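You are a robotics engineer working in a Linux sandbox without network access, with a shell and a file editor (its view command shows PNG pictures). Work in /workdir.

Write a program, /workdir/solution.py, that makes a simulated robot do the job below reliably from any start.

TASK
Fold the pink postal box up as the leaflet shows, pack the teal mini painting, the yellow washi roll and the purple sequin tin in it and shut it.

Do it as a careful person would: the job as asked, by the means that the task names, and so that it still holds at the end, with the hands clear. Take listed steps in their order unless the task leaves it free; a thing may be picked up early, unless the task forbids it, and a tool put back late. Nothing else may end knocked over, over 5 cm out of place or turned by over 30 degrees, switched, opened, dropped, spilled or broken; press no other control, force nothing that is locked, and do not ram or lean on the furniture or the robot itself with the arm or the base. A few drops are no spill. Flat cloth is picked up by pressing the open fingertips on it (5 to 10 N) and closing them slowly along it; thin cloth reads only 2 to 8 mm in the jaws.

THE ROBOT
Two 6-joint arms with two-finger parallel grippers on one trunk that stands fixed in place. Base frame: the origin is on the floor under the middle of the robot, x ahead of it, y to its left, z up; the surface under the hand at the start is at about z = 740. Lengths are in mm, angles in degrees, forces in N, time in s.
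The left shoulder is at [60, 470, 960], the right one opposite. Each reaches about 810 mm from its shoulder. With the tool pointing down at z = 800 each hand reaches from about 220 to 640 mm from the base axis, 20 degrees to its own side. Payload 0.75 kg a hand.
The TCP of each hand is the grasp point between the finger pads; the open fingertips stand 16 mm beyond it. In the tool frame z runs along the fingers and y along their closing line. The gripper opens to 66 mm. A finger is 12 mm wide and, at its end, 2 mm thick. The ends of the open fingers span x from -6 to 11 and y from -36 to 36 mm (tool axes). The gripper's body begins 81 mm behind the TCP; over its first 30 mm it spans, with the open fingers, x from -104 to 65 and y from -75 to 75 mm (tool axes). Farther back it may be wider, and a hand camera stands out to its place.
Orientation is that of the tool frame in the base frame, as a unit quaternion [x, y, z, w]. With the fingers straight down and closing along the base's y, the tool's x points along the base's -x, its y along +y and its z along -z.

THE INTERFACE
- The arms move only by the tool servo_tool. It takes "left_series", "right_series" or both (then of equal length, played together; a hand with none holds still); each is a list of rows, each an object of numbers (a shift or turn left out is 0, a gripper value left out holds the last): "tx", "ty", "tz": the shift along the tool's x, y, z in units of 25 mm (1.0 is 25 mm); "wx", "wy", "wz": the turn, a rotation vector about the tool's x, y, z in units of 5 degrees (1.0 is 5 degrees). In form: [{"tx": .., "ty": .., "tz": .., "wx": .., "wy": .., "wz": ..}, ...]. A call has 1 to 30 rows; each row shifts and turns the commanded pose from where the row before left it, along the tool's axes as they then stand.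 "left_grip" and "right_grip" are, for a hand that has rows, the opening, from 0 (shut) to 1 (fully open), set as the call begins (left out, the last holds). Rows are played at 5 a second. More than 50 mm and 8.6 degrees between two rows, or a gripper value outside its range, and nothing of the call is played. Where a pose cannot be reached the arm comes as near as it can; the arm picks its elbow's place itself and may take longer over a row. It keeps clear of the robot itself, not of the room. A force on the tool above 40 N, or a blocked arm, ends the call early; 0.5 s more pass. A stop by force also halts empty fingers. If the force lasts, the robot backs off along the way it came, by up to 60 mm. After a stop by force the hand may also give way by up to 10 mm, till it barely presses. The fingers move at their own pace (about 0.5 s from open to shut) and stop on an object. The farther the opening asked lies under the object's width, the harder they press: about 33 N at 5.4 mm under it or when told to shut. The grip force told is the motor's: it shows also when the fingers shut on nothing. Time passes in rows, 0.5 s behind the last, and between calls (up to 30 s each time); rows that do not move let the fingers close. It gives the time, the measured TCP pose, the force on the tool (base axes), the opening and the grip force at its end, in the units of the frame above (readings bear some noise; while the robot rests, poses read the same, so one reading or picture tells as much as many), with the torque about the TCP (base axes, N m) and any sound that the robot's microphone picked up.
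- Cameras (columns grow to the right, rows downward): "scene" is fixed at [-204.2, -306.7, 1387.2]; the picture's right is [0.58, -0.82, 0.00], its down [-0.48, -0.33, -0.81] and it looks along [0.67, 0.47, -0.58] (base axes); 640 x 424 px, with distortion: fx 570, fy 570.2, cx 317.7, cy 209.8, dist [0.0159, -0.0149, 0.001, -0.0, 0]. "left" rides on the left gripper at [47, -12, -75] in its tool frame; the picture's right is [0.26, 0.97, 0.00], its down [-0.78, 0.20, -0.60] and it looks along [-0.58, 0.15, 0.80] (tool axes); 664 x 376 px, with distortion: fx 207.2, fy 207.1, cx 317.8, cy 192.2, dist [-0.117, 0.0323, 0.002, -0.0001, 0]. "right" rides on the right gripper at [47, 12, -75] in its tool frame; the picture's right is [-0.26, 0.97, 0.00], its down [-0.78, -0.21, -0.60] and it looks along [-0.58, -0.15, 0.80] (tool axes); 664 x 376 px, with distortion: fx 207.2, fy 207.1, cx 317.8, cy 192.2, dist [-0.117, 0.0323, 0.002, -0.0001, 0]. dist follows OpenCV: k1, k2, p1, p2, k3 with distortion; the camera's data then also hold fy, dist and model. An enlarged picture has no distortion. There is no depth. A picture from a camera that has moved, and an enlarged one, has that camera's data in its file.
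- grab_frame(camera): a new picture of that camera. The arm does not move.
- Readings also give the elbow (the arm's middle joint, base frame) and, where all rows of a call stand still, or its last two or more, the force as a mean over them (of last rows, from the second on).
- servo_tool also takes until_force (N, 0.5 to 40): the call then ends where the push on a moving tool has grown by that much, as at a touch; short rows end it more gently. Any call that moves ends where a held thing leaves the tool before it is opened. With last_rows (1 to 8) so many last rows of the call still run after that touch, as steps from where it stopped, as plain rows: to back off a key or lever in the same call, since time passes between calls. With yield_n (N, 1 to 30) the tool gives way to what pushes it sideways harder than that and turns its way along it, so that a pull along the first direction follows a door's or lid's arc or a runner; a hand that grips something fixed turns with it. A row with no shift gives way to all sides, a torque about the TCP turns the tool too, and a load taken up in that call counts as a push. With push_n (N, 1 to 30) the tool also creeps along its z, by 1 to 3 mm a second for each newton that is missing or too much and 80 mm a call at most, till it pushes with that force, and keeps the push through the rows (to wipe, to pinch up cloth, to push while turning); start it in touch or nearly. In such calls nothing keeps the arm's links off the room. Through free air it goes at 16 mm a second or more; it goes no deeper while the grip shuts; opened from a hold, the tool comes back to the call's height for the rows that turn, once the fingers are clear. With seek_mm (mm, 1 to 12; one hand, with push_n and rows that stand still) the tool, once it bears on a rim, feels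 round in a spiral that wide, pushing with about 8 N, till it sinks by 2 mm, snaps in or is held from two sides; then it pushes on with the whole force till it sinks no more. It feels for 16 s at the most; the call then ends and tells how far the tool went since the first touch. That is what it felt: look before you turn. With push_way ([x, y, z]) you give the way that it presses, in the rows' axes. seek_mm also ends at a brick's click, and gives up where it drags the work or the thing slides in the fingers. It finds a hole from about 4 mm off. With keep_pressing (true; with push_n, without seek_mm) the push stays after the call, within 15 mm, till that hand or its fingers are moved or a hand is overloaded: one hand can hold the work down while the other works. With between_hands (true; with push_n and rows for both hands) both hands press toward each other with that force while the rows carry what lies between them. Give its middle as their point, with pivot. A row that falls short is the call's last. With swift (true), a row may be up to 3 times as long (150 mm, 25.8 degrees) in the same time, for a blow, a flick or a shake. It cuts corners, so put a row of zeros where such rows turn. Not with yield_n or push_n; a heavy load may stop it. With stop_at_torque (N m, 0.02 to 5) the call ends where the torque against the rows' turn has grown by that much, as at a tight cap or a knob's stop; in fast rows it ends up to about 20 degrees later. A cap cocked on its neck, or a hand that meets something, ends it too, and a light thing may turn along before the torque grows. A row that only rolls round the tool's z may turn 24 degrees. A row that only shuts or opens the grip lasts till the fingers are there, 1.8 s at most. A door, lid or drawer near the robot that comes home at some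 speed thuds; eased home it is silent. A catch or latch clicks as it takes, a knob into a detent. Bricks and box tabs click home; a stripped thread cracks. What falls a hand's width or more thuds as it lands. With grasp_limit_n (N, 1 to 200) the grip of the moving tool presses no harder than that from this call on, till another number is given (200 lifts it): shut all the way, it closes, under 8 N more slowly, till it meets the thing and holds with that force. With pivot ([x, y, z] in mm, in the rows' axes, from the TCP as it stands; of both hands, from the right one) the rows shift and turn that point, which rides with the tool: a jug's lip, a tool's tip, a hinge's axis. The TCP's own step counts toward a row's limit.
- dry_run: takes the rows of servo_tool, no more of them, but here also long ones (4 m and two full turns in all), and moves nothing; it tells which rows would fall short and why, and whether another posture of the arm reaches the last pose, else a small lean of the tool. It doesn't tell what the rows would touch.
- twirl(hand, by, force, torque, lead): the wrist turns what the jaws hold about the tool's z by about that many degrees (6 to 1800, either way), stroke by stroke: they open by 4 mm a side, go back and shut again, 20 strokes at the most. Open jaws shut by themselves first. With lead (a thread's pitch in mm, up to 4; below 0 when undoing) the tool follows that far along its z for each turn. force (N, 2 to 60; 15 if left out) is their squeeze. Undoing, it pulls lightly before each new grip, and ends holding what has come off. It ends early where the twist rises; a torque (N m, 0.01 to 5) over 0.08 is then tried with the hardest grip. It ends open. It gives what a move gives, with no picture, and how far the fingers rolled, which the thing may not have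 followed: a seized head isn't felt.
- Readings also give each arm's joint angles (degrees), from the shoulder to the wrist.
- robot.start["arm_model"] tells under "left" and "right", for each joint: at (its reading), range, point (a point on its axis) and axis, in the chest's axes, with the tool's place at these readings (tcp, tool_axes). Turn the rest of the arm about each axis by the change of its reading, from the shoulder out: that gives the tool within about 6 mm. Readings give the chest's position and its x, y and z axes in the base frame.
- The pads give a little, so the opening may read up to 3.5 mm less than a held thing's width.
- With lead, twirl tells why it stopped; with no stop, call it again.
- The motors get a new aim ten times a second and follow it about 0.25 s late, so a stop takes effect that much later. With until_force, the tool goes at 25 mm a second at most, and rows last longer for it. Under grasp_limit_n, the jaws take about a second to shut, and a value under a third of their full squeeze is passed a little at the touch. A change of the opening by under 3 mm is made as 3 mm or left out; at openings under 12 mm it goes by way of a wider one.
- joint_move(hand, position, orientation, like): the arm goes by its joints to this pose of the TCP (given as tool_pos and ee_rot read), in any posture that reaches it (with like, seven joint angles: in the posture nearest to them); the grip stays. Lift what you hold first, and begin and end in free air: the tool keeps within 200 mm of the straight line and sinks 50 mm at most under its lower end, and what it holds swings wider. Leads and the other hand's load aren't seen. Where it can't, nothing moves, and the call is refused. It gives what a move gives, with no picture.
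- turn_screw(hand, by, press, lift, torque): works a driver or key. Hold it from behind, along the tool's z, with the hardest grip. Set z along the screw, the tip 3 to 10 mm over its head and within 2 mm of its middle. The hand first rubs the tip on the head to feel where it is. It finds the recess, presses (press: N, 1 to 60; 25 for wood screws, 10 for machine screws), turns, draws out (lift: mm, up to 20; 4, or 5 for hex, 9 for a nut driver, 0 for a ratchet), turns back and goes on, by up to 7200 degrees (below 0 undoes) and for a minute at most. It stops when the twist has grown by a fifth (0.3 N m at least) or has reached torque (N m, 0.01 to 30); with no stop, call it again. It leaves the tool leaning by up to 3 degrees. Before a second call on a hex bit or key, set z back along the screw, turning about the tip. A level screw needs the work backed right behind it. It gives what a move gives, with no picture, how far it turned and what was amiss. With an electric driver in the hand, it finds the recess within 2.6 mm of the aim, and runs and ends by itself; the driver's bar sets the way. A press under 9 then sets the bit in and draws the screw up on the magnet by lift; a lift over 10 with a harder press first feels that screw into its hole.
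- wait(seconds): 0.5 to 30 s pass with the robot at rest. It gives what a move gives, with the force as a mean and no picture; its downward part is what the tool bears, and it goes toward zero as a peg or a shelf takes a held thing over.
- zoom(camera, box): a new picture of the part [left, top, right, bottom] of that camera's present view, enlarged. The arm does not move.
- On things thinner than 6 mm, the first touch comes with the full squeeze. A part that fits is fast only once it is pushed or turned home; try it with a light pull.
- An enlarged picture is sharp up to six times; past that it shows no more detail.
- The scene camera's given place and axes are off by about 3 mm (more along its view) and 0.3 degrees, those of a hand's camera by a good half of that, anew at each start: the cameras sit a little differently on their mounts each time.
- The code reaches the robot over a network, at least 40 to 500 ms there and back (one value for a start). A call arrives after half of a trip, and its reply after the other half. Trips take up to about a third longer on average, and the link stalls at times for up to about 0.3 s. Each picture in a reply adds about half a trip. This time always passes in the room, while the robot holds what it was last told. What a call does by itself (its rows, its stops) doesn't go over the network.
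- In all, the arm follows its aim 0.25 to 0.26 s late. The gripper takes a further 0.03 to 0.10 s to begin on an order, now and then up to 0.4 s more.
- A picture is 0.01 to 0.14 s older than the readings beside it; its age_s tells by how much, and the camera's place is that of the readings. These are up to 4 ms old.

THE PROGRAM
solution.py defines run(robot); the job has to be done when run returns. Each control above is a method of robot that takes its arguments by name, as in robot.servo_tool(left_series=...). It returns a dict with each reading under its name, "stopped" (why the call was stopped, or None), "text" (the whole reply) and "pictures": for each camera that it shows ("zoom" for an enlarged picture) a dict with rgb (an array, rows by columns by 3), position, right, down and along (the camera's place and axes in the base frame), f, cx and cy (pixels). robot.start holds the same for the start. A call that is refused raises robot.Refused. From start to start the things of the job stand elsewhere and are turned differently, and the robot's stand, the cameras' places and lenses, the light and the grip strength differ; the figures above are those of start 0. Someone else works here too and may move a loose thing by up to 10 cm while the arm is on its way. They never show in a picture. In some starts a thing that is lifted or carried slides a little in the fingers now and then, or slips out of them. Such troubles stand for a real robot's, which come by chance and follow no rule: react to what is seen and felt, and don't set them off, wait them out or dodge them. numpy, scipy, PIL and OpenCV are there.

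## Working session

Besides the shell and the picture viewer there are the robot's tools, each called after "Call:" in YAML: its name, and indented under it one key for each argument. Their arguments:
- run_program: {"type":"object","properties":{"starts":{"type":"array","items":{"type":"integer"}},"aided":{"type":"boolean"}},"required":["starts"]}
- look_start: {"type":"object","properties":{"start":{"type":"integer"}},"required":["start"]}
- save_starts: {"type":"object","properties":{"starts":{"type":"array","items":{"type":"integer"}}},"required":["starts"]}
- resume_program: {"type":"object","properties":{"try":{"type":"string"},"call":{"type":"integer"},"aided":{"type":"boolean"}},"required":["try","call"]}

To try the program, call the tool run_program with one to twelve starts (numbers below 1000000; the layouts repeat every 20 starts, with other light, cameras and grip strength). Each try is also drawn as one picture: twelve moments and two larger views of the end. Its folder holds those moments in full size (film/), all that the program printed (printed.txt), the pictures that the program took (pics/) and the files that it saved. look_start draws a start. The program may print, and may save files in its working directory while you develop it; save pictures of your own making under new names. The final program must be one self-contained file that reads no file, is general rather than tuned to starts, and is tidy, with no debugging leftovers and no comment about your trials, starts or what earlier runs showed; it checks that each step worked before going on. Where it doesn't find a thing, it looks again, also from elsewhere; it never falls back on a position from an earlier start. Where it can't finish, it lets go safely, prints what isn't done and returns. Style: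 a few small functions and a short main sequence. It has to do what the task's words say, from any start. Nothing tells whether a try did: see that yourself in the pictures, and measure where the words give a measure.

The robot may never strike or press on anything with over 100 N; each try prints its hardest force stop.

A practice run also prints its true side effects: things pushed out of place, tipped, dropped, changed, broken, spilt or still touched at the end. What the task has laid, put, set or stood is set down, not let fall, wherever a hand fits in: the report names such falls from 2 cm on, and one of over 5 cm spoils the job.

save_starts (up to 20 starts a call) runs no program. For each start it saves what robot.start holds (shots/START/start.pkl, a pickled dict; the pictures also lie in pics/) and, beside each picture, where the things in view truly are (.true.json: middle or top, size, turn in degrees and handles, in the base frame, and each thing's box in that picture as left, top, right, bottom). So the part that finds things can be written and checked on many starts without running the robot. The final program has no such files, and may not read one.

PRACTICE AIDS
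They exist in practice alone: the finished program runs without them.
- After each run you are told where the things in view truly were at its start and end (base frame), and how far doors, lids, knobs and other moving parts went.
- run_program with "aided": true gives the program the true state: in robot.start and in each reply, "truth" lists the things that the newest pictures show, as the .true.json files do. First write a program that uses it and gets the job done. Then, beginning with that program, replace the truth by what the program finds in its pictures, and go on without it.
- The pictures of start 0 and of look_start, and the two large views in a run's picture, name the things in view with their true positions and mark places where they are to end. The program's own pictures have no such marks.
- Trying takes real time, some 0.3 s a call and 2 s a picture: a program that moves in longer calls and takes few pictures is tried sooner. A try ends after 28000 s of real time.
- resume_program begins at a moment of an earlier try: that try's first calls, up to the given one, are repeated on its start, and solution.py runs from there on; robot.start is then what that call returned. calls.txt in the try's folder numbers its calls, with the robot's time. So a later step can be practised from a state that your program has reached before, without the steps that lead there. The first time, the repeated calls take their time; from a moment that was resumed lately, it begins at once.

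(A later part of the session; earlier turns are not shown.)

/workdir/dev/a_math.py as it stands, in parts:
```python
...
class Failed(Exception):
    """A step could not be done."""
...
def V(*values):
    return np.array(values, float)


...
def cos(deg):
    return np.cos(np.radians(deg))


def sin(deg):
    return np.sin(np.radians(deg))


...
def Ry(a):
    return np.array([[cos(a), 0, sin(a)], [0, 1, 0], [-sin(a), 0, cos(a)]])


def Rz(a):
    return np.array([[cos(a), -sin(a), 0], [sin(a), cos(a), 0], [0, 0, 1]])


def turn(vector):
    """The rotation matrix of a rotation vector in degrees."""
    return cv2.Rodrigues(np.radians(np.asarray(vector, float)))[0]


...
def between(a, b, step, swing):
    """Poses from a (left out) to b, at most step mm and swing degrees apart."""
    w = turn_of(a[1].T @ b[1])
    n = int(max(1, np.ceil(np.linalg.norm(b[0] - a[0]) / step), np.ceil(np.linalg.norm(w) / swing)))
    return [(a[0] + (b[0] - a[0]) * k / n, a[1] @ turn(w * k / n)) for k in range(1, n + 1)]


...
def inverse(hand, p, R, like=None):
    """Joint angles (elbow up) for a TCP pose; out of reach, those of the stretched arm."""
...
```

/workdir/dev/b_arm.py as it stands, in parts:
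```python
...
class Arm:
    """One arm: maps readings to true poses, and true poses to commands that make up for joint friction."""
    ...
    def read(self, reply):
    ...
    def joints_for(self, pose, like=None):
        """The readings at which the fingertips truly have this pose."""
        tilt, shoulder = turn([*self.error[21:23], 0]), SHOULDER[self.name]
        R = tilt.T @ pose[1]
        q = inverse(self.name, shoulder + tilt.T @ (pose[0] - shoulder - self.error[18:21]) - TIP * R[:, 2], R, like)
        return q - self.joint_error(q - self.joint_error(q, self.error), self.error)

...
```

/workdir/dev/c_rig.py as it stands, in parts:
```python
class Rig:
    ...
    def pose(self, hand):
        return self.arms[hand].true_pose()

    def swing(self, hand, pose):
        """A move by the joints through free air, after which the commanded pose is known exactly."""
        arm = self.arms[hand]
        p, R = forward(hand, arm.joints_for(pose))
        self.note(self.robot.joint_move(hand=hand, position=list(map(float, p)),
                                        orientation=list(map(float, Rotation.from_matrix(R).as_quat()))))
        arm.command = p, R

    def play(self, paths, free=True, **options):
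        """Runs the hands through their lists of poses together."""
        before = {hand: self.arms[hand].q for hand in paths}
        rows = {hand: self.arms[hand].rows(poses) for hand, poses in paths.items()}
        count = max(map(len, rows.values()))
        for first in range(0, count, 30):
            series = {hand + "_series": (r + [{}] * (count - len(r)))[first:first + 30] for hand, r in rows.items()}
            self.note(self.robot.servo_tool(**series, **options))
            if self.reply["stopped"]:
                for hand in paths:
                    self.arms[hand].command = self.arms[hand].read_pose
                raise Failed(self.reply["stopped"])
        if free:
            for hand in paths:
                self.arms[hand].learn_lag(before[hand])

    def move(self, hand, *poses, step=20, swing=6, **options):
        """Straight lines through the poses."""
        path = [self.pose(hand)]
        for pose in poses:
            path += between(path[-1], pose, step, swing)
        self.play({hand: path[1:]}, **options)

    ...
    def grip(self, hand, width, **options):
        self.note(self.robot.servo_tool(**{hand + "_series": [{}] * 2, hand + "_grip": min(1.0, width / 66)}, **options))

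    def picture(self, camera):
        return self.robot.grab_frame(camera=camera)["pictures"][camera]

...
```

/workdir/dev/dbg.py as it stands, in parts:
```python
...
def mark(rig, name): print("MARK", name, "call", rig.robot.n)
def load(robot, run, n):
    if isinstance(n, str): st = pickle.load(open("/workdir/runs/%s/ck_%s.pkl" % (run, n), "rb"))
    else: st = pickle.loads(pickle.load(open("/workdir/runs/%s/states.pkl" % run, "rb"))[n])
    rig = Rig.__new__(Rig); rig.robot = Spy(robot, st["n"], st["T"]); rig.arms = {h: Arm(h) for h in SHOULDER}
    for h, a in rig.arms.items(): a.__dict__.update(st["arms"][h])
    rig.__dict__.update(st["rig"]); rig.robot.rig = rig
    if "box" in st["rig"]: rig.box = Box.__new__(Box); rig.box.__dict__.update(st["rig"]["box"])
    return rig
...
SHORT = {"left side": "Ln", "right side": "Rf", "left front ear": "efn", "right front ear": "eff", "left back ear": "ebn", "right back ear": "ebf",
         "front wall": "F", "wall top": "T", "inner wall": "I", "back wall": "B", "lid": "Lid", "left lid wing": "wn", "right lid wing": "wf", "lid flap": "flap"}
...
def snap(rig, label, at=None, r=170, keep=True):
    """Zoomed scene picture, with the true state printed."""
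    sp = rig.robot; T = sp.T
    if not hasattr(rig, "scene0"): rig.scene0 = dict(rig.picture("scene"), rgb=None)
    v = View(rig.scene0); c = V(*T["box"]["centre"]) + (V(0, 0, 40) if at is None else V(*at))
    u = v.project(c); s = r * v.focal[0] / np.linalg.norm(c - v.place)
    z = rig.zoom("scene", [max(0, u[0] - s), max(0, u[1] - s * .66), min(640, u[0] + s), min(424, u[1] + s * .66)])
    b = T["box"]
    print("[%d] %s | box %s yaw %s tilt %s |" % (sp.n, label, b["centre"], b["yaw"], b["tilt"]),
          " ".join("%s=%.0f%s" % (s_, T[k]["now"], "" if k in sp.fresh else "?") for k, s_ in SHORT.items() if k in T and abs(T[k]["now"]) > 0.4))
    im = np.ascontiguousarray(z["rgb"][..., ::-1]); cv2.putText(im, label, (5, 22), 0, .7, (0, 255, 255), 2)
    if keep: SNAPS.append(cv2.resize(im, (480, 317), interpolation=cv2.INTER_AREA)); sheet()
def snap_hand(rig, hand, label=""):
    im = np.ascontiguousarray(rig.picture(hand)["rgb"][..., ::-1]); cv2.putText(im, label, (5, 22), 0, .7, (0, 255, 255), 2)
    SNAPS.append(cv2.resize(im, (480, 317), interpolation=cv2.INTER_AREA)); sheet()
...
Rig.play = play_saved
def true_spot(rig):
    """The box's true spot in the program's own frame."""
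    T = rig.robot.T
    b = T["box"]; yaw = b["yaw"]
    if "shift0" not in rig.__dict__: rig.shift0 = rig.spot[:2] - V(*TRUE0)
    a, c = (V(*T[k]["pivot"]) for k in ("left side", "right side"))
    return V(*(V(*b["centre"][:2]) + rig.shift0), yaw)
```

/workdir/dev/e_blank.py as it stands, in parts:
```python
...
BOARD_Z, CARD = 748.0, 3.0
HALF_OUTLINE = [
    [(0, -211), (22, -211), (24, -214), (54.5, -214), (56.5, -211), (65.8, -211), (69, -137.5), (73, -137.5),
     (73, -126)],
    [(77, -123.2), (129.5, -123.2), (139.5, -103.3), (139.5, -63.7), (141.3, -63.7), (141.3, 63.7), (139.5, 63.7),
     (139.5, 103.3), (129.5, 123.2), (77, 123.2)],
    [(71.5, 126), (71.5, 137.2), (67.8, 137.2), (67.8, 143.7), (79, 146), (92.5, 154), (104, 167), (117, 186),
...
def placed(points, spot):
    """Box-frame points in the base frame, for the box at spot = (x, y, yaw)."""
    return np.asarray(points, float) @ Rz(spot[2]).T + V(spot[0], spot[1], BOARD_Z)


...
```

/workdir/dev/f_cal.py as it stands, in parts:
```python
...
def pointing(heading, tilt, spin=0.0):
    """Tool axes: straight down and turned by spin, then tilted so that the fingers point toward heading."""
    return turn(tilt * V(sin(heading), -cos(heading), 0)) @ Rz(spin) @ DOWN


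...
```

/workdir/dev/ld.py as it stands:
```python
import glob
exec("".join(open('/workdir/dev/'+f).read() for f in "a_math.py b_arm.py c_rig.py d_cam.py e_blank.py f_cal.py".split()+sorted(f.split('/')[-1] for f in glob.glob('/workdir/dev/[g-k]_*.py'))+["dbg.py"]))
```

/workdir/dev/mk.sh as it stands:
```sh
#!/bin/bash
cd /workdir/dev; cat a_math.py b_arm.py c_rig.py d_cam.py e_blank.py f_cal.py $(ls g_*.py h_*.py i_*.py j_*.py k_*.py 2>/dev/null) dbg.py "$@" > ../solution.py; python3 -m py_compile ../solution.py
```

Call:
resume_program:
  try: "009_start12"
  call: 43
  aided: true

```text
start 12: the program ran to its end; ended at 192 s after 55 calls; force stops 0; side effects: order box is still touched; picture: runs/016_start12/film.png
truly, at the start (base frame, mm): pink postal box middle [413.0, 68.0, 749.0], turned -1.0 degrees; teal mini painting middle [472.0, -270.0, 756.0], turned -38.0 degrees; pink postal box inside top [413.0, 69.0, 751.0], turned -1.0 degrees; yellow washi roll middle [556.0, -235.0, 756.0], turned -40.0 degrees; purple sequin tin middle [323.0, -183.0, 756.0], turned -18.0 degrees; pink postal box left front ear middle [305.0, -24.0, 749.0], turned to -0.0 degrees (shut 90.0, open 0.0); pink postal box left side middle [306.0, 69.0, 749.0], turned to -0.0 degrees (shut 90.0, open 0.0); pink postal box front wall middle [412.0, -34.0, 749.0], turned to -0.0 degrees (shut 90.0, open 0.0); parcel project board middle [398.0, 75.0, 744.0], turned -91.0 degrees; pink postal box wall top middle [411.0, -72.0, 749.0], turned to 0.0 degrees (shut 90.0, open 0.0); pink postal box left back ear middle [307.0, 162.0, 749.0], turned to 0.0 degrees (shut 90.0, open 0.0); pink postal box inner wall middle [411.0, -110.0, 749.0], turned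 to 0.0 degrees (shut 90.0, open 0.0); pink postal box back wall middle [414.0, 170.0, 749.0], turned to -0.0 degrees (shut 90.0, open 0.0); pink postal box right front ear middle [518.0, -26.0, 749.0], turned to -0.0 degrees (shut 90.0, open 0.0); pink postal box right side middle [520.0, 67.0, 749.0], turned to -0.0 degrees (shut 90.0, open 0.0); pink postal box right back ear middle [520.0, 159.0, 749.0], turned to 0.0 degrees (shut 90.0, open 0.0)
truly, at the end (base frame, mm): pink postal box middle [415.0, 67.0, 749.0], turned 0.0 degrees; teal mini painting middle [473.0, -270.0, 756.0], turned -38.0 degrees; pink postal box inside top [415.0, 69.0, 751.0], turned 0.0 degrees; yellow washi roll middle [556.0, -235.0, 756.0], turned -40.0 degrees; purple sequin tin middle [324.0, -183.0, 756.0], turned -18.0 degrees; pink postal box left side middle [308.0, 68.0, 749.0], turned to -0.0 degrees (shut 90.0, open 0.0); pink postal box front wall middle [414.0, -34.0, 749.0], turned to 0.0 degrees (shut 90.0, open 0.0); parcel project board middle [398.0, 75.0, 744.0], turned -91.0 degrees; pink postal box left front ear middle [308.0, -25.0, 749.0], turned to 0.0 degrees (shut 90.0, open 0.0); pink postal box right front ear middle [521.0, -26.0, 749.0], turned to 0.0 degrees (shut 90.0, open 0.0); pink postal box right side middle [521.0, 67.0, 749.0], turned to 0.0 degrees (shut 90.0, open 0.0); pink postal box wall top middle [414.0, -73.0, 749.0], turned to 0.0 degrees (shut 90.0, open 0.0); pink postal box left back ear middle [309.0, 161.0, 749.0], turned to 0.0 degrees (shut 90.0, open 0.0); pink postal box inner wall middle [414.0, -111.0, 749.0], turned to -0.0 degrees (shut 90.0, open 0.0); pink postal box back wall middle [415.0, 169.0, 749.0], turned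 to 0.0 degrees (shut 90.0, open 0.0); pink postal box right back ear middle [522.0, 160.0, 749.0], turned to 0.0 degrees (shut 90.0, open 0.0)
truly, parts that move: pink postal box left front ear turns from 90 (shut) to 0 (open) degrees: -0 at the start, -0 to -0 on the way, 0 at the end; pink postal box left side turns from 90 (shut) to 0 (open) degrees: -0 at the start, -0 to 5.8 on the way, -0 at the end; pink postal box front wall turns from 90 (shut) to 0 (open) degrees: -0 at the start, -0 to -0 on the way, 0 at the end; pink postal box wall top turns from 90 (shut) to 0 (open) degrees: 0 at the start, 0 to 0 on the way, 0 at the end; pink postal box left back ear turns from 90 (shut) to 0 (open) degrees: 0 at the start, 0 to 0 on the way, 0 at the end; pink postal box inner wall turns from 90 (shut) to 0 (open) degrees: 0 at the start, 0 to 0 on the way, -0 at the end; pink postal box back wall turns from 90 (shut) to 0 (open) degrees: -0 at the start, -0 to -0 on the way, 0 at the end; pink postal box right front ear turns from 90 (shut) to 0 (open) degrees: -0 at the start, -0 to -0 on the way, 0 at the end
True 1.5 [413.0, 68.0, 749.0] 123.6
up6 [-140.9  -33.1    1.4] [-2.  -6.4 -6.4] True 1.5 [413.0, 68.0, 749.0] 124.7
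  wait [-140.8  -33.1    1.5] [-2.5 -7.2 -5.7] True 1.5 [413.0, 68.0, 749.0] 127.5
up9 [-140.3  -33.     2.7] [-2.3 -8.5 -7.5] True 2.5 [413.0, 68.0, 749.0] 128.5
  wait [-140.2  -33.1    2.8] [-2.1 -8.9 -7.3] True 2.7 [414.0, 68.0, 749.0] 131.4
flat [-130.9  -30.1    2.7] [-2.9  5.   9.6] True -0.0 [414.0, 68.0, 749.0] 135.8
off [-130.9  -29.9   29.2] [-1.4 -0.4 -5.9] True 0.0 [414.0, 68.0, 749.0] 137.0
down [-145.4  -30.2    0.3] [-6.4 12.2  7. ] True 0.0 [414.0, 68.0, 749.0] 141.6
in [-140.3  -31.5   -0. ] [-14.3  16.7   7.4] True 0.0 [414.0, 68.0, 749.0] 143.4
up2 [-140.3  -31.7   -0.4] [-9.2  3.1 -4.6] True 0.0 [414.0, 68.0, 749.0] 144.4
  wait [-140.3  -31.8   -0.3] [-7.9  2.4 -4.7] True 0.0 [414.0, 68.0, 749.0] 147.4
up4 [-140.3  -31.9   -0.3] [-9.2  2.4 -4.9] True 0.0 [414.0, 67.0, 749.0] 148.5
  wait [-140.2  -31.9   -0.3] [-7.7  3.  -5.8] True 0.0 [414.0, 67.0, 749.0] 151.3
up6 [-140.   -31.9    0.1] [-5.9 -0.2 -8.4] True 0.4 [414.0, 67.0, 749.0] 152.3
  wait [-139.8  -32.1    0.5] [-6.6 -0.7 -7.8] True 0.7 [414.0, 67.0, 749.0] 155.2
up9 [-139.3  -32.1    4.1] [-7.2  0.1 -7.4] True 3.6 [414.0, 67.0, 749.0] 156.4
  wait [-139.2  -32.2    5.4] [-8.   3.1 -7.8] True 4.5 [414.0, 67.0, 749.0] 159.3
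flat [-130.1  -30.9    3.2] [-0.3 -1.5  9. ] True -0.0 [414.0, 67.0, 749.0] 163.4
off [-129.8  -29.9   29. ] [-1.3  0.  -6.7] True 0.0 [414.0, 67.0, 749.0] 164.7
down [-145.   -30.    -0.2] [-7.  10.1  5.1] True 0.0 [414.0, 67.0, 749.0] 169.3
in [-139.5  -30.     0. ] [-9.3 12.3  3.8] True -0.0 [414.0, 67.0, 749.0] 170.7
up2 [-139.4  -30.4    0. ] [-1.  -3.9 -7.9] True 0.5 [414.0, 67.0, 749.0] 171.8
  wait [-139.3  -30.4    0.1] [-1.7 -4.6 -7.8] True 0.6 [414.0, 67.0, 749.0] 174.7
up4 [-139.3  -30.4    1.2] [-0.9 -5.3 -7.3] True 1.5 [414.0, 67.0, 749.0] 175.8
  wait [-139.3  -30.3    2. ] [-1.  -5.  -8.2] True 2.2 [415.0, 67.0, 749.0] 178.7
up6 [-139.1  -30.3    3.2] [-1.5 -4.3 -8. ] True 3.2 [415.0, 67.0, 749.0] 179.8
  wait [-139.1  -30.3    3.2] [-1.4 -3.5 -9. ] True 3.2 [415.0, 67.0, 749.0] 182.6
up9 [-139.   -30.4    6.5] [-2.6 -2.9 -9. ] True 5.8 [415.0, 67.0, 749.0] 183.7
  wait [-138.9  -30.3    6.6] [-2.4 -2.  -8. ] True 5.8 [415.0, 67.0, 749.0] 186.5
flat [-130.3  -32.4    2.6] [-1.4  4.3  5.5] True -0.0 [415.0, 67.0, 749.0] 190.9
off [-130.9  -31.8   30.4] [-0.4  0.8 -6.4] True -0.0 [415.0, 67.0, 749.0] 192.3
END call 98 real 151 s
```

```bash
cd /workdir/dev; cat > e11.py <<'EOF'
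FROM=("015_start12",104); TRUE0=(413,68)
def trial(rig):
    P=lambda *a: placed(a,rig.spot)
    R=pointing(0,0,-90)
    rig.move("left",(P(-140,20,100),R),(P(-60,20,100),R))
    for low in(45,20,0):
        path=[(P(-71.5-55*cos(t)+6*sin(t),20,1.5+55*sin(t)+2*cos(t)),R) for t in np.linspace(90,low,10)]
        rig.move("left",path[0]); rig.play({"left":path},free=False); snap(rig,"down %d"%low,keep=False)
        rig.play({"left":path[::-1]}); snap(rig,"rest",keep=False); 
    p,Rr=rig.pose("right"); rig.swing("right",(p+40*Z,Rr)); snap(rig,"unheld",keep=False)
    a=rig.robot.T["left side"]["now"]
    if a>15:
        R=pointing(0,40,-90)
        rig.move("left",(P(-100,20,100),R),(P(-160,0,60),R),(P(-160,0,8),R))
        for t in np.arange(a,140,12):
            rig.move("left",(P(-71.5-55*cos(t)-4*sin(t),0,1.5+55*sin(t)-3*cos(t)),R),step=6); snap(rig,"push %d"%t,keep=False)
EOF
./mk.sh e11.py
```

```text
(no output)
```

Call:
resume_program:
  try: "015_start12"
  call: 104
  aided: true

```text
start 12: the program ran to its end; ended at 249 s after 39 calls; force stops 0; side effects: none; picture: runs/017_start12/film.png
truly, at the start (base frame, mm): pink postal box middle [413.0, 68.0, 749.0], turned -1.0 degrees; teal mini painting middle [472.0, -270.0, 756.0], turned -38.0 degrees; pink postal box inside top [413.0, 69.0, 751.0], turned -1.0 degrees; yellow washi roll middle [556.0, -235.0, 756.0], turned -40.0 degrees; purple sequin tin middle [323.0, -183.0, 756.0], turned -18.0 degrees; pink postal box left front ear middle [305.0, -24.0, 749.0], turned to -0.0 degrees (shut 90.0, open 0.0); pink postal box left side middle [306.0, 69.0, 749.0], turned to -0.0 degrees (shut 90.0, open 0.0); pink postal box front wall middle [412.0, -34.0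, 749.0], turned to -0.0 degrees (shut 90.0, open 0.0); parcel project board middle [398.0, 75.0, 744.0], turned -91.0 degrees; pink postal box wall top middle [411.0, -72.0, 749.0], turned to 0.0 degrees (shut 90.0, open 0.0); pink postal box left back ear middle [307.0, 162.0, 749.0], turned to 0.0 degrees (shut 90.0, open 0.0); pink postal box inner wall middle [411.0, -110.0, 749.0], turned to 0.0 degrees (shut 90.0, open 0.0); pink postal box back wall middle [414.0, 170.0, 749.0], turned to -0.0 degrees (shut 90.0, open 0.0); pink postal box right front ear middle [518.0, -26.0, 749.0], turned to -0.0 degrees (shut 90.0, open 0.0); pink postal box right side middle [520.0, 67.0, 749.0], turned to -0.0 degrees (shut 90.0, open 0.0); pink postal box right back ear middle [520.0, 159.0, 749.0], turned to 0.0 degrees (shut 90.0, open 0.0)
truly, at the end (base frame, mm): pink postal box middle [416.0, 68.0, 749.0], turned -1.0 degrees; teal mini painting middle [473.0, -270.0, 756.0], turned -38.0 degrees; pink postal box inside top [416.0, 70.0, 751.0], turned -1.0 degrees; yellow washi roll middle [556.0, -235.0, 756.0], turned -40.0 degrees; purple sequin tin middle [324.0, -182.0, 756.0], turned -18.0 degrees; pink postal box front wall middle [414.0, -33.0, 749.0], turned to 0.0 degrees (shut 90.0, open 0.0); pink postal box wall top middle [413.0, -72.0, 749.0], turned to 0.2 degrees (shut 90.0, open 0.0); pink postal box inner wall middle [412.0, -110.0, 750.0], turned to -0.0 degrees (shut 90.0, open 0.0); pink postal box left side middle [312.0, 71.0, 763.0], turned to 22.6 degrees (shut 90.0, open 0.0); parcel project board middle [398.0, 75.0, 744.0], turned -91.0 degrees; pink postal box right front ear middle [520.0, -27.0, 750.0], turned to 0.8 degrees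 (shut 90.0, open 0.0); pink postal box left front ear middle [310.0, -22.0, 763.0], turned to -0.0 degrees (shut 90.0, open 0.0); pink postal box left back ear middle [315.0, 164.0, 763.0], turned to -0.0 degrees (shut 90.0, open 0.0); pink postal box back wall middle [419.0, 170.0, 749.0], turned to -0.0 degrees (shut 90.0, open 0.0); pink postal box right side middle [523.0, 66.0, 749.0], turned to 0.0 degrees (shut 90.0, open 0.0); pink postal box right back ear middle [525.0, 158.0, 749.0], turned to -0.0 degrees (shut 90.0, open 0.0)
truly, parts that move: pink postal box left front ear turns from 90 (shut) to 0 (open) degrees: -0 at the start, -0.5 to -0 on the way, -0 at the end; pink postal box left side turns from 90 (shut) to 0 (open) degrees: -0 at the start, -0 to 127.4 on the way, 22.6 at the end; pink postal box front wall turns from 90 (shut) to 0 (open) degrees: -0 at the start, -0 to 0.5 on the way, 0 at the end; pink postal box wall top turns from 90 (shut) to 0 (open) degrees: 0 at the start, 0 to 0.2 on the way, 0.2 at the end; pink postal box left back ear turns from 90 (shut) to 0 (open) degrees: 0 at the start, 0 to 0 on the way, -0 at the end; pink postal box inner wall turns from 90 (shut) to 0 (open) degrees: 0 at the start, 0 to 0 on the way, -0 at the end; pink postal box back wall turns from 90 (shut) to 0 (open) degrees: -0 at the start, -0.7 to -0 on the way, -0 at the end; pink postal box right front ear turns from 90 (shut) to 0 (open) degrees: -0 at the start, -0 to 0.8 on the way, 0.8 at the end
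[108] down 45 | box [417.0, 69.0, 749.0] yaw -1.0 tilt 0 | Ln=46 efn=-0 eff=1
[110] rest | box [417.0, 69.0, 749.0] yaw -1.0 tilt 0 | Ln=52 efn=-0 eff=1
[113] down 20 | box [417.0, 69.0, 749.0] yaw -1.0 tilt 0 | Ln=21 efn=-0 eff=1
[115] rest | box [417.0, 69.0, 749.0] yaw -1.0 tilt 0 | Ln=43 efn=-0 eff=1
[118] down 0 | box [417.0, 69.0, 749.0] yaw -1.0 tilt 0 | Ln=1 eff=1
[120] rest | box [417.0, 69.0, 749.0] yaw -1.0 tilt 0 | Ln=22 eff=1
[122] unheld | box [416.0, 68.0, 749.0] yaw -1.0 tilt 0 | Ln=23 eff=1
   [123] left hand out of reach, approached as far as the arm can: row 11 (row 11: the arm would meet the robot's body; short by 7.0 mm and 0.0 degrees)
[125] push 22 | box [416.0, 68.0, 749.0] yaw -1.0 tilt 0 | Ln=23 eff=1
[127] push 34 | box [416.0, 68.0, 749.0] yaw -1.0 tilt 0 | Ln=23 eff=1
[129] push 46 | box [416.0, 68.0, 749.0] yaw -1.0 tilt 0 | Ln=23 eff=1
[131] push 58 | box [416.0, 68.0, 749.0] yaw -1.0 tilt 0 | Ln=23 eff=1
[133] push 70 | box [416.0, 68.0, 749.0] yaw -1.0 tilt 0 | Ln=23 eff=1
[135] push 82 | box [416.0, 68.0, 749.0] yaw -1.0 tilt 0 | Ln=23 eff=1
[137] push 94 | box [416.0, 68.0, 749.0] yaw -1.0 tilt 0 | Ln=23 eff=1
[139] push 106 | box [416.0, 68.0, 749.0] yaw -1.0 tilt 0 | Ln=23 eff=1
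[141] push 118 | box [416.0, 68.0, 749.0] yaw -1.0 tilt 0 | Ln=23 eff=1
[143] push 130 | box [416.0, 68.0, 749.0] yaw -1.0 tilt 0 | Ln=23 eff=1
END call 143 real 132 s
```

```bash
cd /workdir/dev; grep -n "123 " ../runs/017_start12/calls.txt | head -3; cat > g_box.py <<'EOF'


# ----------------------------------------------------------------- the box

def panel_table():
    """Each panel's parent, a point of its crease, the way it extends from there, and its outline, all lying flat."""
    def band(y0, x0, y1, x1):
        return [(-x0, y0), (x0, y0), (x1, y1), (-x1, y1)]

    panels = {"floor": (None, (0, 0), X, band(-66.5, 71.5, 66.5, 71.5)),
              "front": ("floor", (0, -66.5), -Y, band(-66.5, 73, -136.5, 73)),
              "top": ("front", (0, -136.5), -Y, band(-136.5, 69, -143.5, 69)),
              "inner": ("top", (0, -143.5), -Y, band(-143.5, 69, -211, 65.8)),
              "back": ("floor", (0, 66.5), Y, band(66.5, 71.5, 137.2, 71.5)),
              "lid": ("back", (0, 137.2), Y, band(137.2, 67.8, 260.2, 67.8)),
              "flap": ("lid", (0, 260.2), Y, band(260.2, 62.3, 322, 50.7))}
    for side, s in (("near", -1), ("far", 1)):
        panels[side + " side"] = ("floor", (71.5 * s, 0), s * X, [(y * s, x) for x, y in band(71.5, 63.7, 141.3, 63.7)])
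        panels[side + " wing"] = ("lid", (67.5 * s, 0), s * X, [(x * s, y) for x, y in np.roll(HALF_OUTLINE[2][3:11], 1, 0)])
        for end, e in ((" front ear", -1), (" back ear", 1)):
            outline = [(74.7, 63.5), (139.5, 63.5), (139.5, 103.3), (129.5, 123.2), (74.7, 123.2)]
            panels[side + end] = (side + " side", (0, 63.5 * e), e * Y, [(x * s, y * e) for x, y in outline])
    return panels


PANELS = panel_table()


class Box:
    """Where the box is and how far each crease is folded."""

    def __init__(self, spot, angles=None):
        self.spot, self.angles = V(*spot), {**dict.fromkeys(PANELS, 0.0), **(angles or {})}

    def folded(self, angles):
        return Box(self.spot, {**self.angles, **angles})

    def frame(self, name):
        """Shift and turn that take a panel's flat box coordinates to the base frame."""
        parent, crease, out, _ = PANELS[name]
        if parent is None:
            return V(*self.spot[:2], BOARD_Z), Rz(self.spot[2])
        shift, R = self.frame(parent)
        crease, fold = V(*crease, CARD / 2), turn(self.angles[name] * V(out[1], -out[0], 0))
        return shift + R @ (crease - fold @ crease), R @ fold

    def at(self, point, name="floor"):
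        shift, R = self.frame(name)
        return np.asarray(point, float) @ R.T + shift

    def pose(self, point, R, finger=(0, 0, 0)):
        """The hand's pose that puts a point of the tool (from between the fingertips) at a point of the box frame."""
        R = Rz(self.spot[2]) @ R
        return self.at(point) - R @ V(*finger), R

    def local(self, pose, finger=(0, 0, 0)):
        return (pose[0] + pose[1] @ V(*finger) - self.at((0, 0, 0))) @ Rz(self.spot[2])
EOF
python3 - <<'EOF'
import re
s=open('c_rig.py').read()
s=s.replace('''                raise Failed(self.reply["stopped"])
''','''                raise Failed(self.reply["stopped"])
            if "out of reach" in self.reply["text"]:
                raise Failed(self.reply["text"])
''')
open('c_rig.py','w').write(s)
s=open('dbg.py').read()
s=s[:s.index('def true_spot')]+'''
TRUE_NAME = {"near side": "left side", "far side": "right side", "near front ear": "left front ear", "far front ear": "right front ear", "near back ear": "left back ear",
             "far back ear": "right back ear", "front": "front wall", "top": "wall top", "inner": "inner wall", "back": "back wall", "lid": "lid", "flap": "lid flap",
             "near wing": "left lid wing", "far wing": "right lid wing"}
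def truth(rig, look=True):
    """The true box in the program's own frame."""
    if look: rig.picture("scene")
    sp = rig.robot; T = sp.T
    angles = {k: T[t]["now"] for k, t in TRUE_NAME.items() if t in T}
    def res(x):
        b = Box(x, angles); r = list(b.at((0, 0, 0))[:2] - T["box"]["centre"][:2]) + [x[2] - T["box"]["yaw"]]
        for k, t in TRUE_NAME.items():
            if t in sp.fresh and k in ("front", "top", "inner", "back", "lid", "flap", "near side", "far side"):
                r += list(b.at((*PANELS[k][1], 1.5), k)[:2] - T[t]["pivot"][:2])
        return r
    x = least_squares(res, V(*T["box"]["centre"][:2], T["box"]["yaw"])).x
    if "shift3" not in rig.__dict__: rig.shift3 = rig.spot - x
    return Box(x + rig.shift3, angles)
def tell(rig, label, hand=None, finger=(0, 0, 0)):
    sp = rig.robot; T = sp.T; b = T["box"]
    print("[%d] %s | %d %d %d y%d t%d |" % (sp.n, label, *b["centre"], b["yaw"], b["tilt"]),
          " ".join("%s=%.0f%s" % (s_, T[k]["now"], "" if k in sp.fresh else "?") for k, s_ in SHORT.items() if k in T and abs(T[k]["now"]) > 1.5),
          *([] if hand is None else [rig.box.local(rig.pose(hand), finger), rig.arms[hand].force.round()]))
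'''
a=s.index('    b = T["box"]\n    print("[%d] %s | box'); b=s.index('    im = np.ascontiguousarray(z["rgb"]')
s=s[:a]+'    tell(rig, label)\n'+s[b:]
s=s.replace("> 1500","> 3000")
open('dbg.py','w').write(s)
EOF
cat > h_fold.py <<'EOF'


def pad_facing(way, lean, tilt=0.0, flip=False):
    """Tool axes with the fingers down and closing along way; the tips lead by lean that way, and by tilt to -x of the tool."""
    y = -way if flip else way
    R = np.column_stack([np.cross(y, -Z), y, -Z])
    return turn(lean * np.cross(way, Z)) @ R @ Ry(-tilt)


def fold_up(rig, hand, name, edge, R, angle):
    """Lifts a flat panel by its edge with one finger's pad and folds it over by angle."""
    box = rig.box
    _, crease, out, _ = PANELS[name]
    edge = V(*edge, 0)
    length = (edge - V(*crease, 0)) @ out
    hinge = edge - length * out
    finger = V(np.clip(-R[2, 0] * 40, -6, 9), 33 * np.sign(R[:, 1] @ out), 0)
    at = lambda r, a, z=0: box.pose(hinge + r * (cos(a) * out + sin(a) * Z) + z * Z, R, finger)
    rig.move(hand, at(length + 6, 0, 110), at(length + 6, 0, 25), step=30, swing=8)
    rig.move(hand, at(length + 6, 0, 6), step=8)
    rig.move(hand, at(length + 5, 0, -3), step=4, free=False); tell(rig, "down", hand, finger)
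    rig.move(hand, at(length - 6, 0, -0.5), step=4, free=False); tell(rig, "in", hand, finger)
    rig.play({hand: [at(length - 6 - a / 8, a) for a in np.linspace(0, 32, 9)[1:]]}, free=False); tell(rig, "up", hand, finger)
    r = length - 18
    arc = [at(np.interp(a, (32, 60, 90), (length - 10, length - 10, r)), a, np.interp(a, (90, 180), (0, 3))) for a in np.linspace(32, angle, 16)[1:]]
    rig.play({hand: arc}, free=False); tell(rig, "over", hand, finger)
    rig.play({hand: [at(r, a, 2) for a in np.linspace(angle, 65, 8)[1:]] + between(at(r, 65), at(r, 55, 70), 25, 8)}); tell(rig, "rest")
EOF
cat > e12.py <<'EOF'
FROM=("009_start12","cal")
def trial(rig):
    rig.box=box=truth(rig)
    rig.grip("left",66); rig.grip("right",66)
    Rr=pointing(80,30,-110)
    print(inverse("right",*box.pose((0,-175,40),Rr)))
    rig.swing("right",box.pose((0,-175,80),Rr)); rig.move("right",box.pose((0,-175,9),Rr),step=10)
    rig.move("right",box.pose((-2,-178,-14),Rr),step=4,free=False); tell(rig,"hold","right")
    fold_up(rig,"left","near side",(-141.3,-30),pad_facing(X,8,15),146)
    rig.box=truth(rig)
    fold_up(rig,"left","far side",(141.3,-30),pad_facing(-X,8,30,True),146)
    rig.box=truth(rig); snap(rig,"sides"); snap_hand(rig,"left"); snap_hand(rig,"right"); mark(rig,"sides")
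    fold_up(rig,"left","far wing",(129,220),pad_facing(-X,8,0,True),178)
    rig.box=truth(rig); snap(rig,"wing",at=(0,150,0),r=220)
    fold_up(rig,"left","near wing",(-129,220),pad_facing(X,8,0),178)
    rig.box=truth(rig); snap(rig,"wing",at=(0,150,0),r=220)
    fold_up(rig,"left","flap",(0,322),pad_facing(-Y,8,0,True),178)
    snap(rig,"flap",at=(0,150,0),r=220)
EOF
./mk.sh e12.py; python3 -c "
exec(open('ld.py').read())
for a in ((X,8,15),(-X,8,30,True),(-Y,8,0,True)): print(pad_facing(*a).T.round(2).tolist())
print(inverse('right',V(410,-110,800),pointing(80,30,-110)))"
```

```text
123:123 224.6 s servo_tool
[[0.04, 0.97, -0.26], [0.99, 0.0, 0.14], [0.13, -0.26, -0.96]]
[[-0.07, 0.87, -0.5], [0.99, 0.0, -0.14], [-0.12, -0.5, -0.86]]
[[-1.0, 0.0, 0.0], [0.0, 0.99, -0.14], [0.0, -0.14, -0.99]]
[ 38.2  31.8 102.7  43.1  29.2 113. ]
```

Call:
resume_program:
  try: "009_start12"
  call: 43
  aided: true

```text
start 12: the program ran to its end; ended at 122 s after 15 calls; force stops 0; side effects: order box inner is still touched; picture: runs/018_start12/film.png
truly, at the start (base frame, mm): pink postal box middle [413.0, 68.0, 749.0], turned -1.0 degrees; teal mini painting middle [472.0, -270.0, 756.0], turned -38.0 degrees; pink postal box inside top [413.0, 69.0, 751.0], turned -1.0 degrees; yellow washi roll middle [556.0, -235.0, 756.0], turned -40.0 degrees; purple sequin tin middle [323.0, -183.0, 756.0], turned -18.0 degrees; pink postal box left front ear middle [305.0, -24.0, 749.0], turned to -0.0 degrees (shut 90.0, open 0.0); pink postal box left side middle [306.0, 69.0, 749.0], turned to -0.0 degrees (shut 90.0, open 0.0); pink postal box front wall middle [412.0, -34.0, 749.0], turned to -0.0 degrees (shut 90.0, open 0.0); parcel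 project board middle [398.0, 75.0, 744.0], turned -91.0 degrees; pink postal box wall top middle [411.0, -72.0, 749.0], turned to 0.0 degrees (shut 90.0, open 0.0); pink postal box left back ear middle [307.0, 162.0, 749.0], turned to 0.0 degrees (shut 90.0, open 0.0); pink postal box inner wall middle [411.0, -110.0, 749.0], turned to 0.0 degrees (shut 90.0, open 0.0); pink postal box back wall middle [414.0, 170.0, 749.0], turned to -0.0 degrees (shut 90.0, open 0.0); pink postal box right front ear middle [518.0, -26.0, 749.0], turned to -0.0 degrees (shut 90.0, open 0.0); pink postal box right side middle [520.0, 67.0, 749.0], turned to -0.0 degrees (shut 90.0, open 0.0); pink postal box right back ear middle [520.0, 159.0, 749.0], turned to 0.0 degrees (shut 90.0, open 0.0)
truly, at the end (base frame, mm): pink postal box middle [420.0, 70.0, 750.0], turned -2.0 degrees; teal mini painting middle [472.0, -270.0, 756.0], turned -38.0 degrees; pink postal box inside top [420.0, 71.0, 751.0], turned -2.0 degrees; yellow washi roll middle [556.0, -235.0, 756.0], turned -41.0 degrees; purple sequin tin middle [323.0, -183.0, 756.0], turned -18.0 degrees; pink postal box inner wall middle [413.0, -108.0, 749.0], turned to 0.3 degrees (shut 90.0, open 0.0); pink postal box wall top middle [414.0, -70.0, 749.0], turned to 0.1 degrees (shut 90.0, open 0.0); pink postal box right side middle [526.0, 65.0, 750.0], turned to 0.0 degrees (shut 90.0, open 0.0); pink postal box front wall middle [416.0, -32.0, 750.0], turned to -0.5 degrees (shut 90.0, open 0.0); pink postal box right front ear middle [523.0, -27.0, 750.0], turned to 0.0 degrees (shut 90.0, open 0.0); pink postal box right back ear middle [530.0, 158.0, 749.0], turned to 0.1 degrees (shut 90.0, open 0.0); pink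 postal box left front ear middle [310.0, -19.0, 750.0], turned to 0.0 degrees (shut 90.0, open 0.0); parcel project board middle [398.0, 75.0, 744.0], turned -91.0 degrees; pink postal box back wall middle [424.0, 171.0, 749.0], turned to 0.1 degrees (shut 90.0, open 0.0); parcel leaflet middle [744.0, -43.0, 873.0], turned -84.0 degrees; pink postal box left side middle [313.0, 74.0, 750.0], turned to -0.1 degrees (shut 90.0, open 0.0)
truly, parts that move: pink postal box left front ear turns from 90 (shut) to 0 (open) degrees: -0 at the start, -0 to -0 on the way, 0 at the end; pink postal box left side turns from 90 (shut) to 0 (open) degrees: -0 at the start, -0.1 to -0 on the way, -0.1 at the end; pink postal box front wall turns from 90 (shut) to 0 (open) degrees: -0 at the start, -0.5 to -0 on the way, -0.5 at the end; pink postal box wall top turns from 90 (shut) to 0 (open) degrees: 0 at the start, -0.1 to 0.1 on the way, 0.1 at the end; pink postal box left back ear turns from 90 (shut) to 0 (open) degrees: 0 at the start, 0 to 0.2 on the way, 0.2 at the end; pink postal box inner wall turns from 90 (shut) to 0 (open) degrees: 0 at the start, 0 to 0.3 on the way, 0.3 at the end; pink postal box back wall turns from 90 (shut) to 0 (open) degrees: -0 at the start, -0 to 0.1 on the way, 0.1 at the end; pink postal box right front ear turns from 90 (shut) to 0 (open) degrees: -0 at the start, -0 to -0 on the way, 0 at the end
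[ 38.4  32.5 104.5  46.3  27.  110.1]
[49] hold | 413 68 749 y-1 t0 |  [   4.4 -173.     5.5] [-7. -7. 26.]
[52] down | 413 68 749 y-1 t0 |  [-145.6  -31.4   -0.1] [-8. 12.  9.]
[53] in | 413 68 749 y-1 t0 |  [-140.1  -32.    -0.2] [-13.  12.   5.]
[54] up | 420 70 750 y-2 t0 |  [-123.   -28.9   28. ] [-2.  0. -8.]
[55] over | 420 70 750 y-2 t0 |  [-26.6 -30.3  31. ] [-11.  11.   3.]
[56] rest | 420 70 750 y-2 t0 | 
   [58] left hand out of reach, approached as far as the arm can: row 10 (row 10: joint 2 at its end (1 is at the shoulder); short by 26.0 mm and 0.0 degrees)
right_contact_force: [-3.1, -3.0, 21.7]
right_wrist_torque: [-0.08, -0.37, 0.15]
right_width: 65.8
right_grip_force: 0.0
right_joint angles: [37.2, 36.0, 0.0, 104.1, 56.4, 24.3, 101.8]
right_elbow: [239.0, -334.1, 1167.9]
left joints allow a turn about the tool's z of: [110.0, -230.0]
chest position: [-0.1, 0.2, 960.0]
chest axes: [[1.0, 0.0, 0.0003], [0.0, 1.0, -0.0001], [-0.0003, 0.0001, 1.0]]

END call 58 real 34 s
```

```bash
cd /workdir/dev; cat ../runs/018_start12/printed.txt | cut -c1-400 | sed -n 8,30p; python3 -c "
exec(open('ld.py').read())
st=pickle.loads(pickle.load(open('../runs/018_start12/states.pkl','rb'))[57])
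a=Arm('left'); a.__dict__.update(st['arms']['left']); print(a.error); print(a.lag_fit.round(2))
b=Box(st['rig']['box']['spot']); print(b.spot)
R=pad_facing(-X,8,30,True)
for z in (110,25,0): print(a.joints_for(b.pose((147,-30,z),R,(9,33,0))), inverse('left',b.pose((147,-30,z),R,(9,33,16))[0],R))
a=Arm('right'); a.__dict__.update(st['arms']['right']); print(a.error)
s=pickle.load(open('../shots/12/start.pkl','rb'))
print([(j['range']) for j in s['arm_model']['left']['joints']] if 'joints' in s['arm_model']['left'] else s['arm_model']['left'])
"; ls ../runs/018_start12/film
```

```text
   [58] left hand out of reach, approached as far as the arm can: row 10 (row 10: joint 2 at its end (1 is at the shoulder); short by 26.0 mm and 0.0 degrees)
right_contact_force: [-3.1, -3.0, 21.7]
right_wrist_torque: [-0.08, -0.37, 0.15]
right_width: 65.8
right_grip_force: 0.0
right_joint angles: [37.2, 36.0, 0.0, 104.1, 56.4, 24.3, 101.8]
right_elbow: [239.0, -334.1, 1167.9]
left joints allow a turn about the tool's z of: [110.0, -230.0]
chest position: [-0.1, 0.2, 960.0]
chest axes: [[1.0, 0.0, 0.0003], [0.0, 1.0, -0.0001], [-0.0003, 0.0001, 1.0]]

END call 58 real 34 s
[ -1.    0.6  -0.2   2.6  -4.8  -2.3  -0.3  -0.5  -0.5  -0.1  -0.    0.    0.    0.   -0.1  -0.2  -0.1  -0.  -23.6  -5.8   1.2   0.1  -0.1  -1.9   2.   -1.4  -0.2  -0.   -0. ]
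[[ 0.1  0.   0.1  0. ]
 [-1.2 -0.2  1.1  0. ]
 [-0.5  0.1  0.4 -0. ]
 [ 0.  -0.1  0.1  0. ]
 [ 0.2  0.   0.3  0. ]
 [ 0.   0.   0.1  0. ]]
[413.3  64.1  -2.2]
[-31.8  69.7  11.8 -32.2  93.1  57.8] [-34.6  69.6  12.  -28.7  86.7  51.9]
[-31.8  77.5  11.8 -32.6  86.3  61.7] [-34.6  69.5  28.5 -30.2  72.4  60.1]
[-31.8  79.8  11.8 -32.8  84.3  62.9] [-34.6  72.   28.2 -30.6  70.5  61.3]
[ 0.3 -0.2  0.3 -0.6 -0.2 -3.1 -0.3 -0.6 -0.6 -0.   0.  -0.  -0.   0.  -0.1 -0.2 -0.1 -0.  -5.9 -4.6 -1.5 -0.2 -0.1 -1.5  0.2 -0.5 -0.  -0.  -0. ]
{'at': [56.01, 39.52, 0.0, 36.07, 0.03, 105.42, 56.0], 'range': [[-175.0, 175.0], [-104.0, 70.0], [0.0, 0.0], [2.0, 178.0], [-175.0, 175.0], [-105.0, 126.0], [-175.0, 175.0]], 'point': [[60.0, 470.0, -48.1], [60.0, 470.0, 0.0], [60.0, 470.0, 0.0], [192.4, 273.6, 193.5], [300.7, 113.0, 243.3], [354.9, 32.7, 268.1], [353.8, 34.2, 163.4]], 'axis': [[0.0, 0.0, -1.0], [0.8291, 0.5591, 0.0], [0.0, 0.0, 0.0], [0.8291, 0.5591, 0.0], [-0.5415, 0.803, -0.2488], [0.8292, 0.559, -0.0004], [0.0103, -0.0145, 0.9998]], 'slides': [False, False, False, False, False, False, False], 'tcp': [352.9, 35.6, 68.4], 'tool_axes': [[-1.0, -0.0006, 0.0095], [-0.0005, 0.9999, 0.0145], [-0.0095, 0.0145, -0.9999]]}
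00_88s.png
01_90s.png
02_90s.png
03_96s.png
04_105s.png
05_105s.png
06_112s.png
07_112s.png
08_119s.png
09_119s.png
10_119s.png
11_122s.png
```

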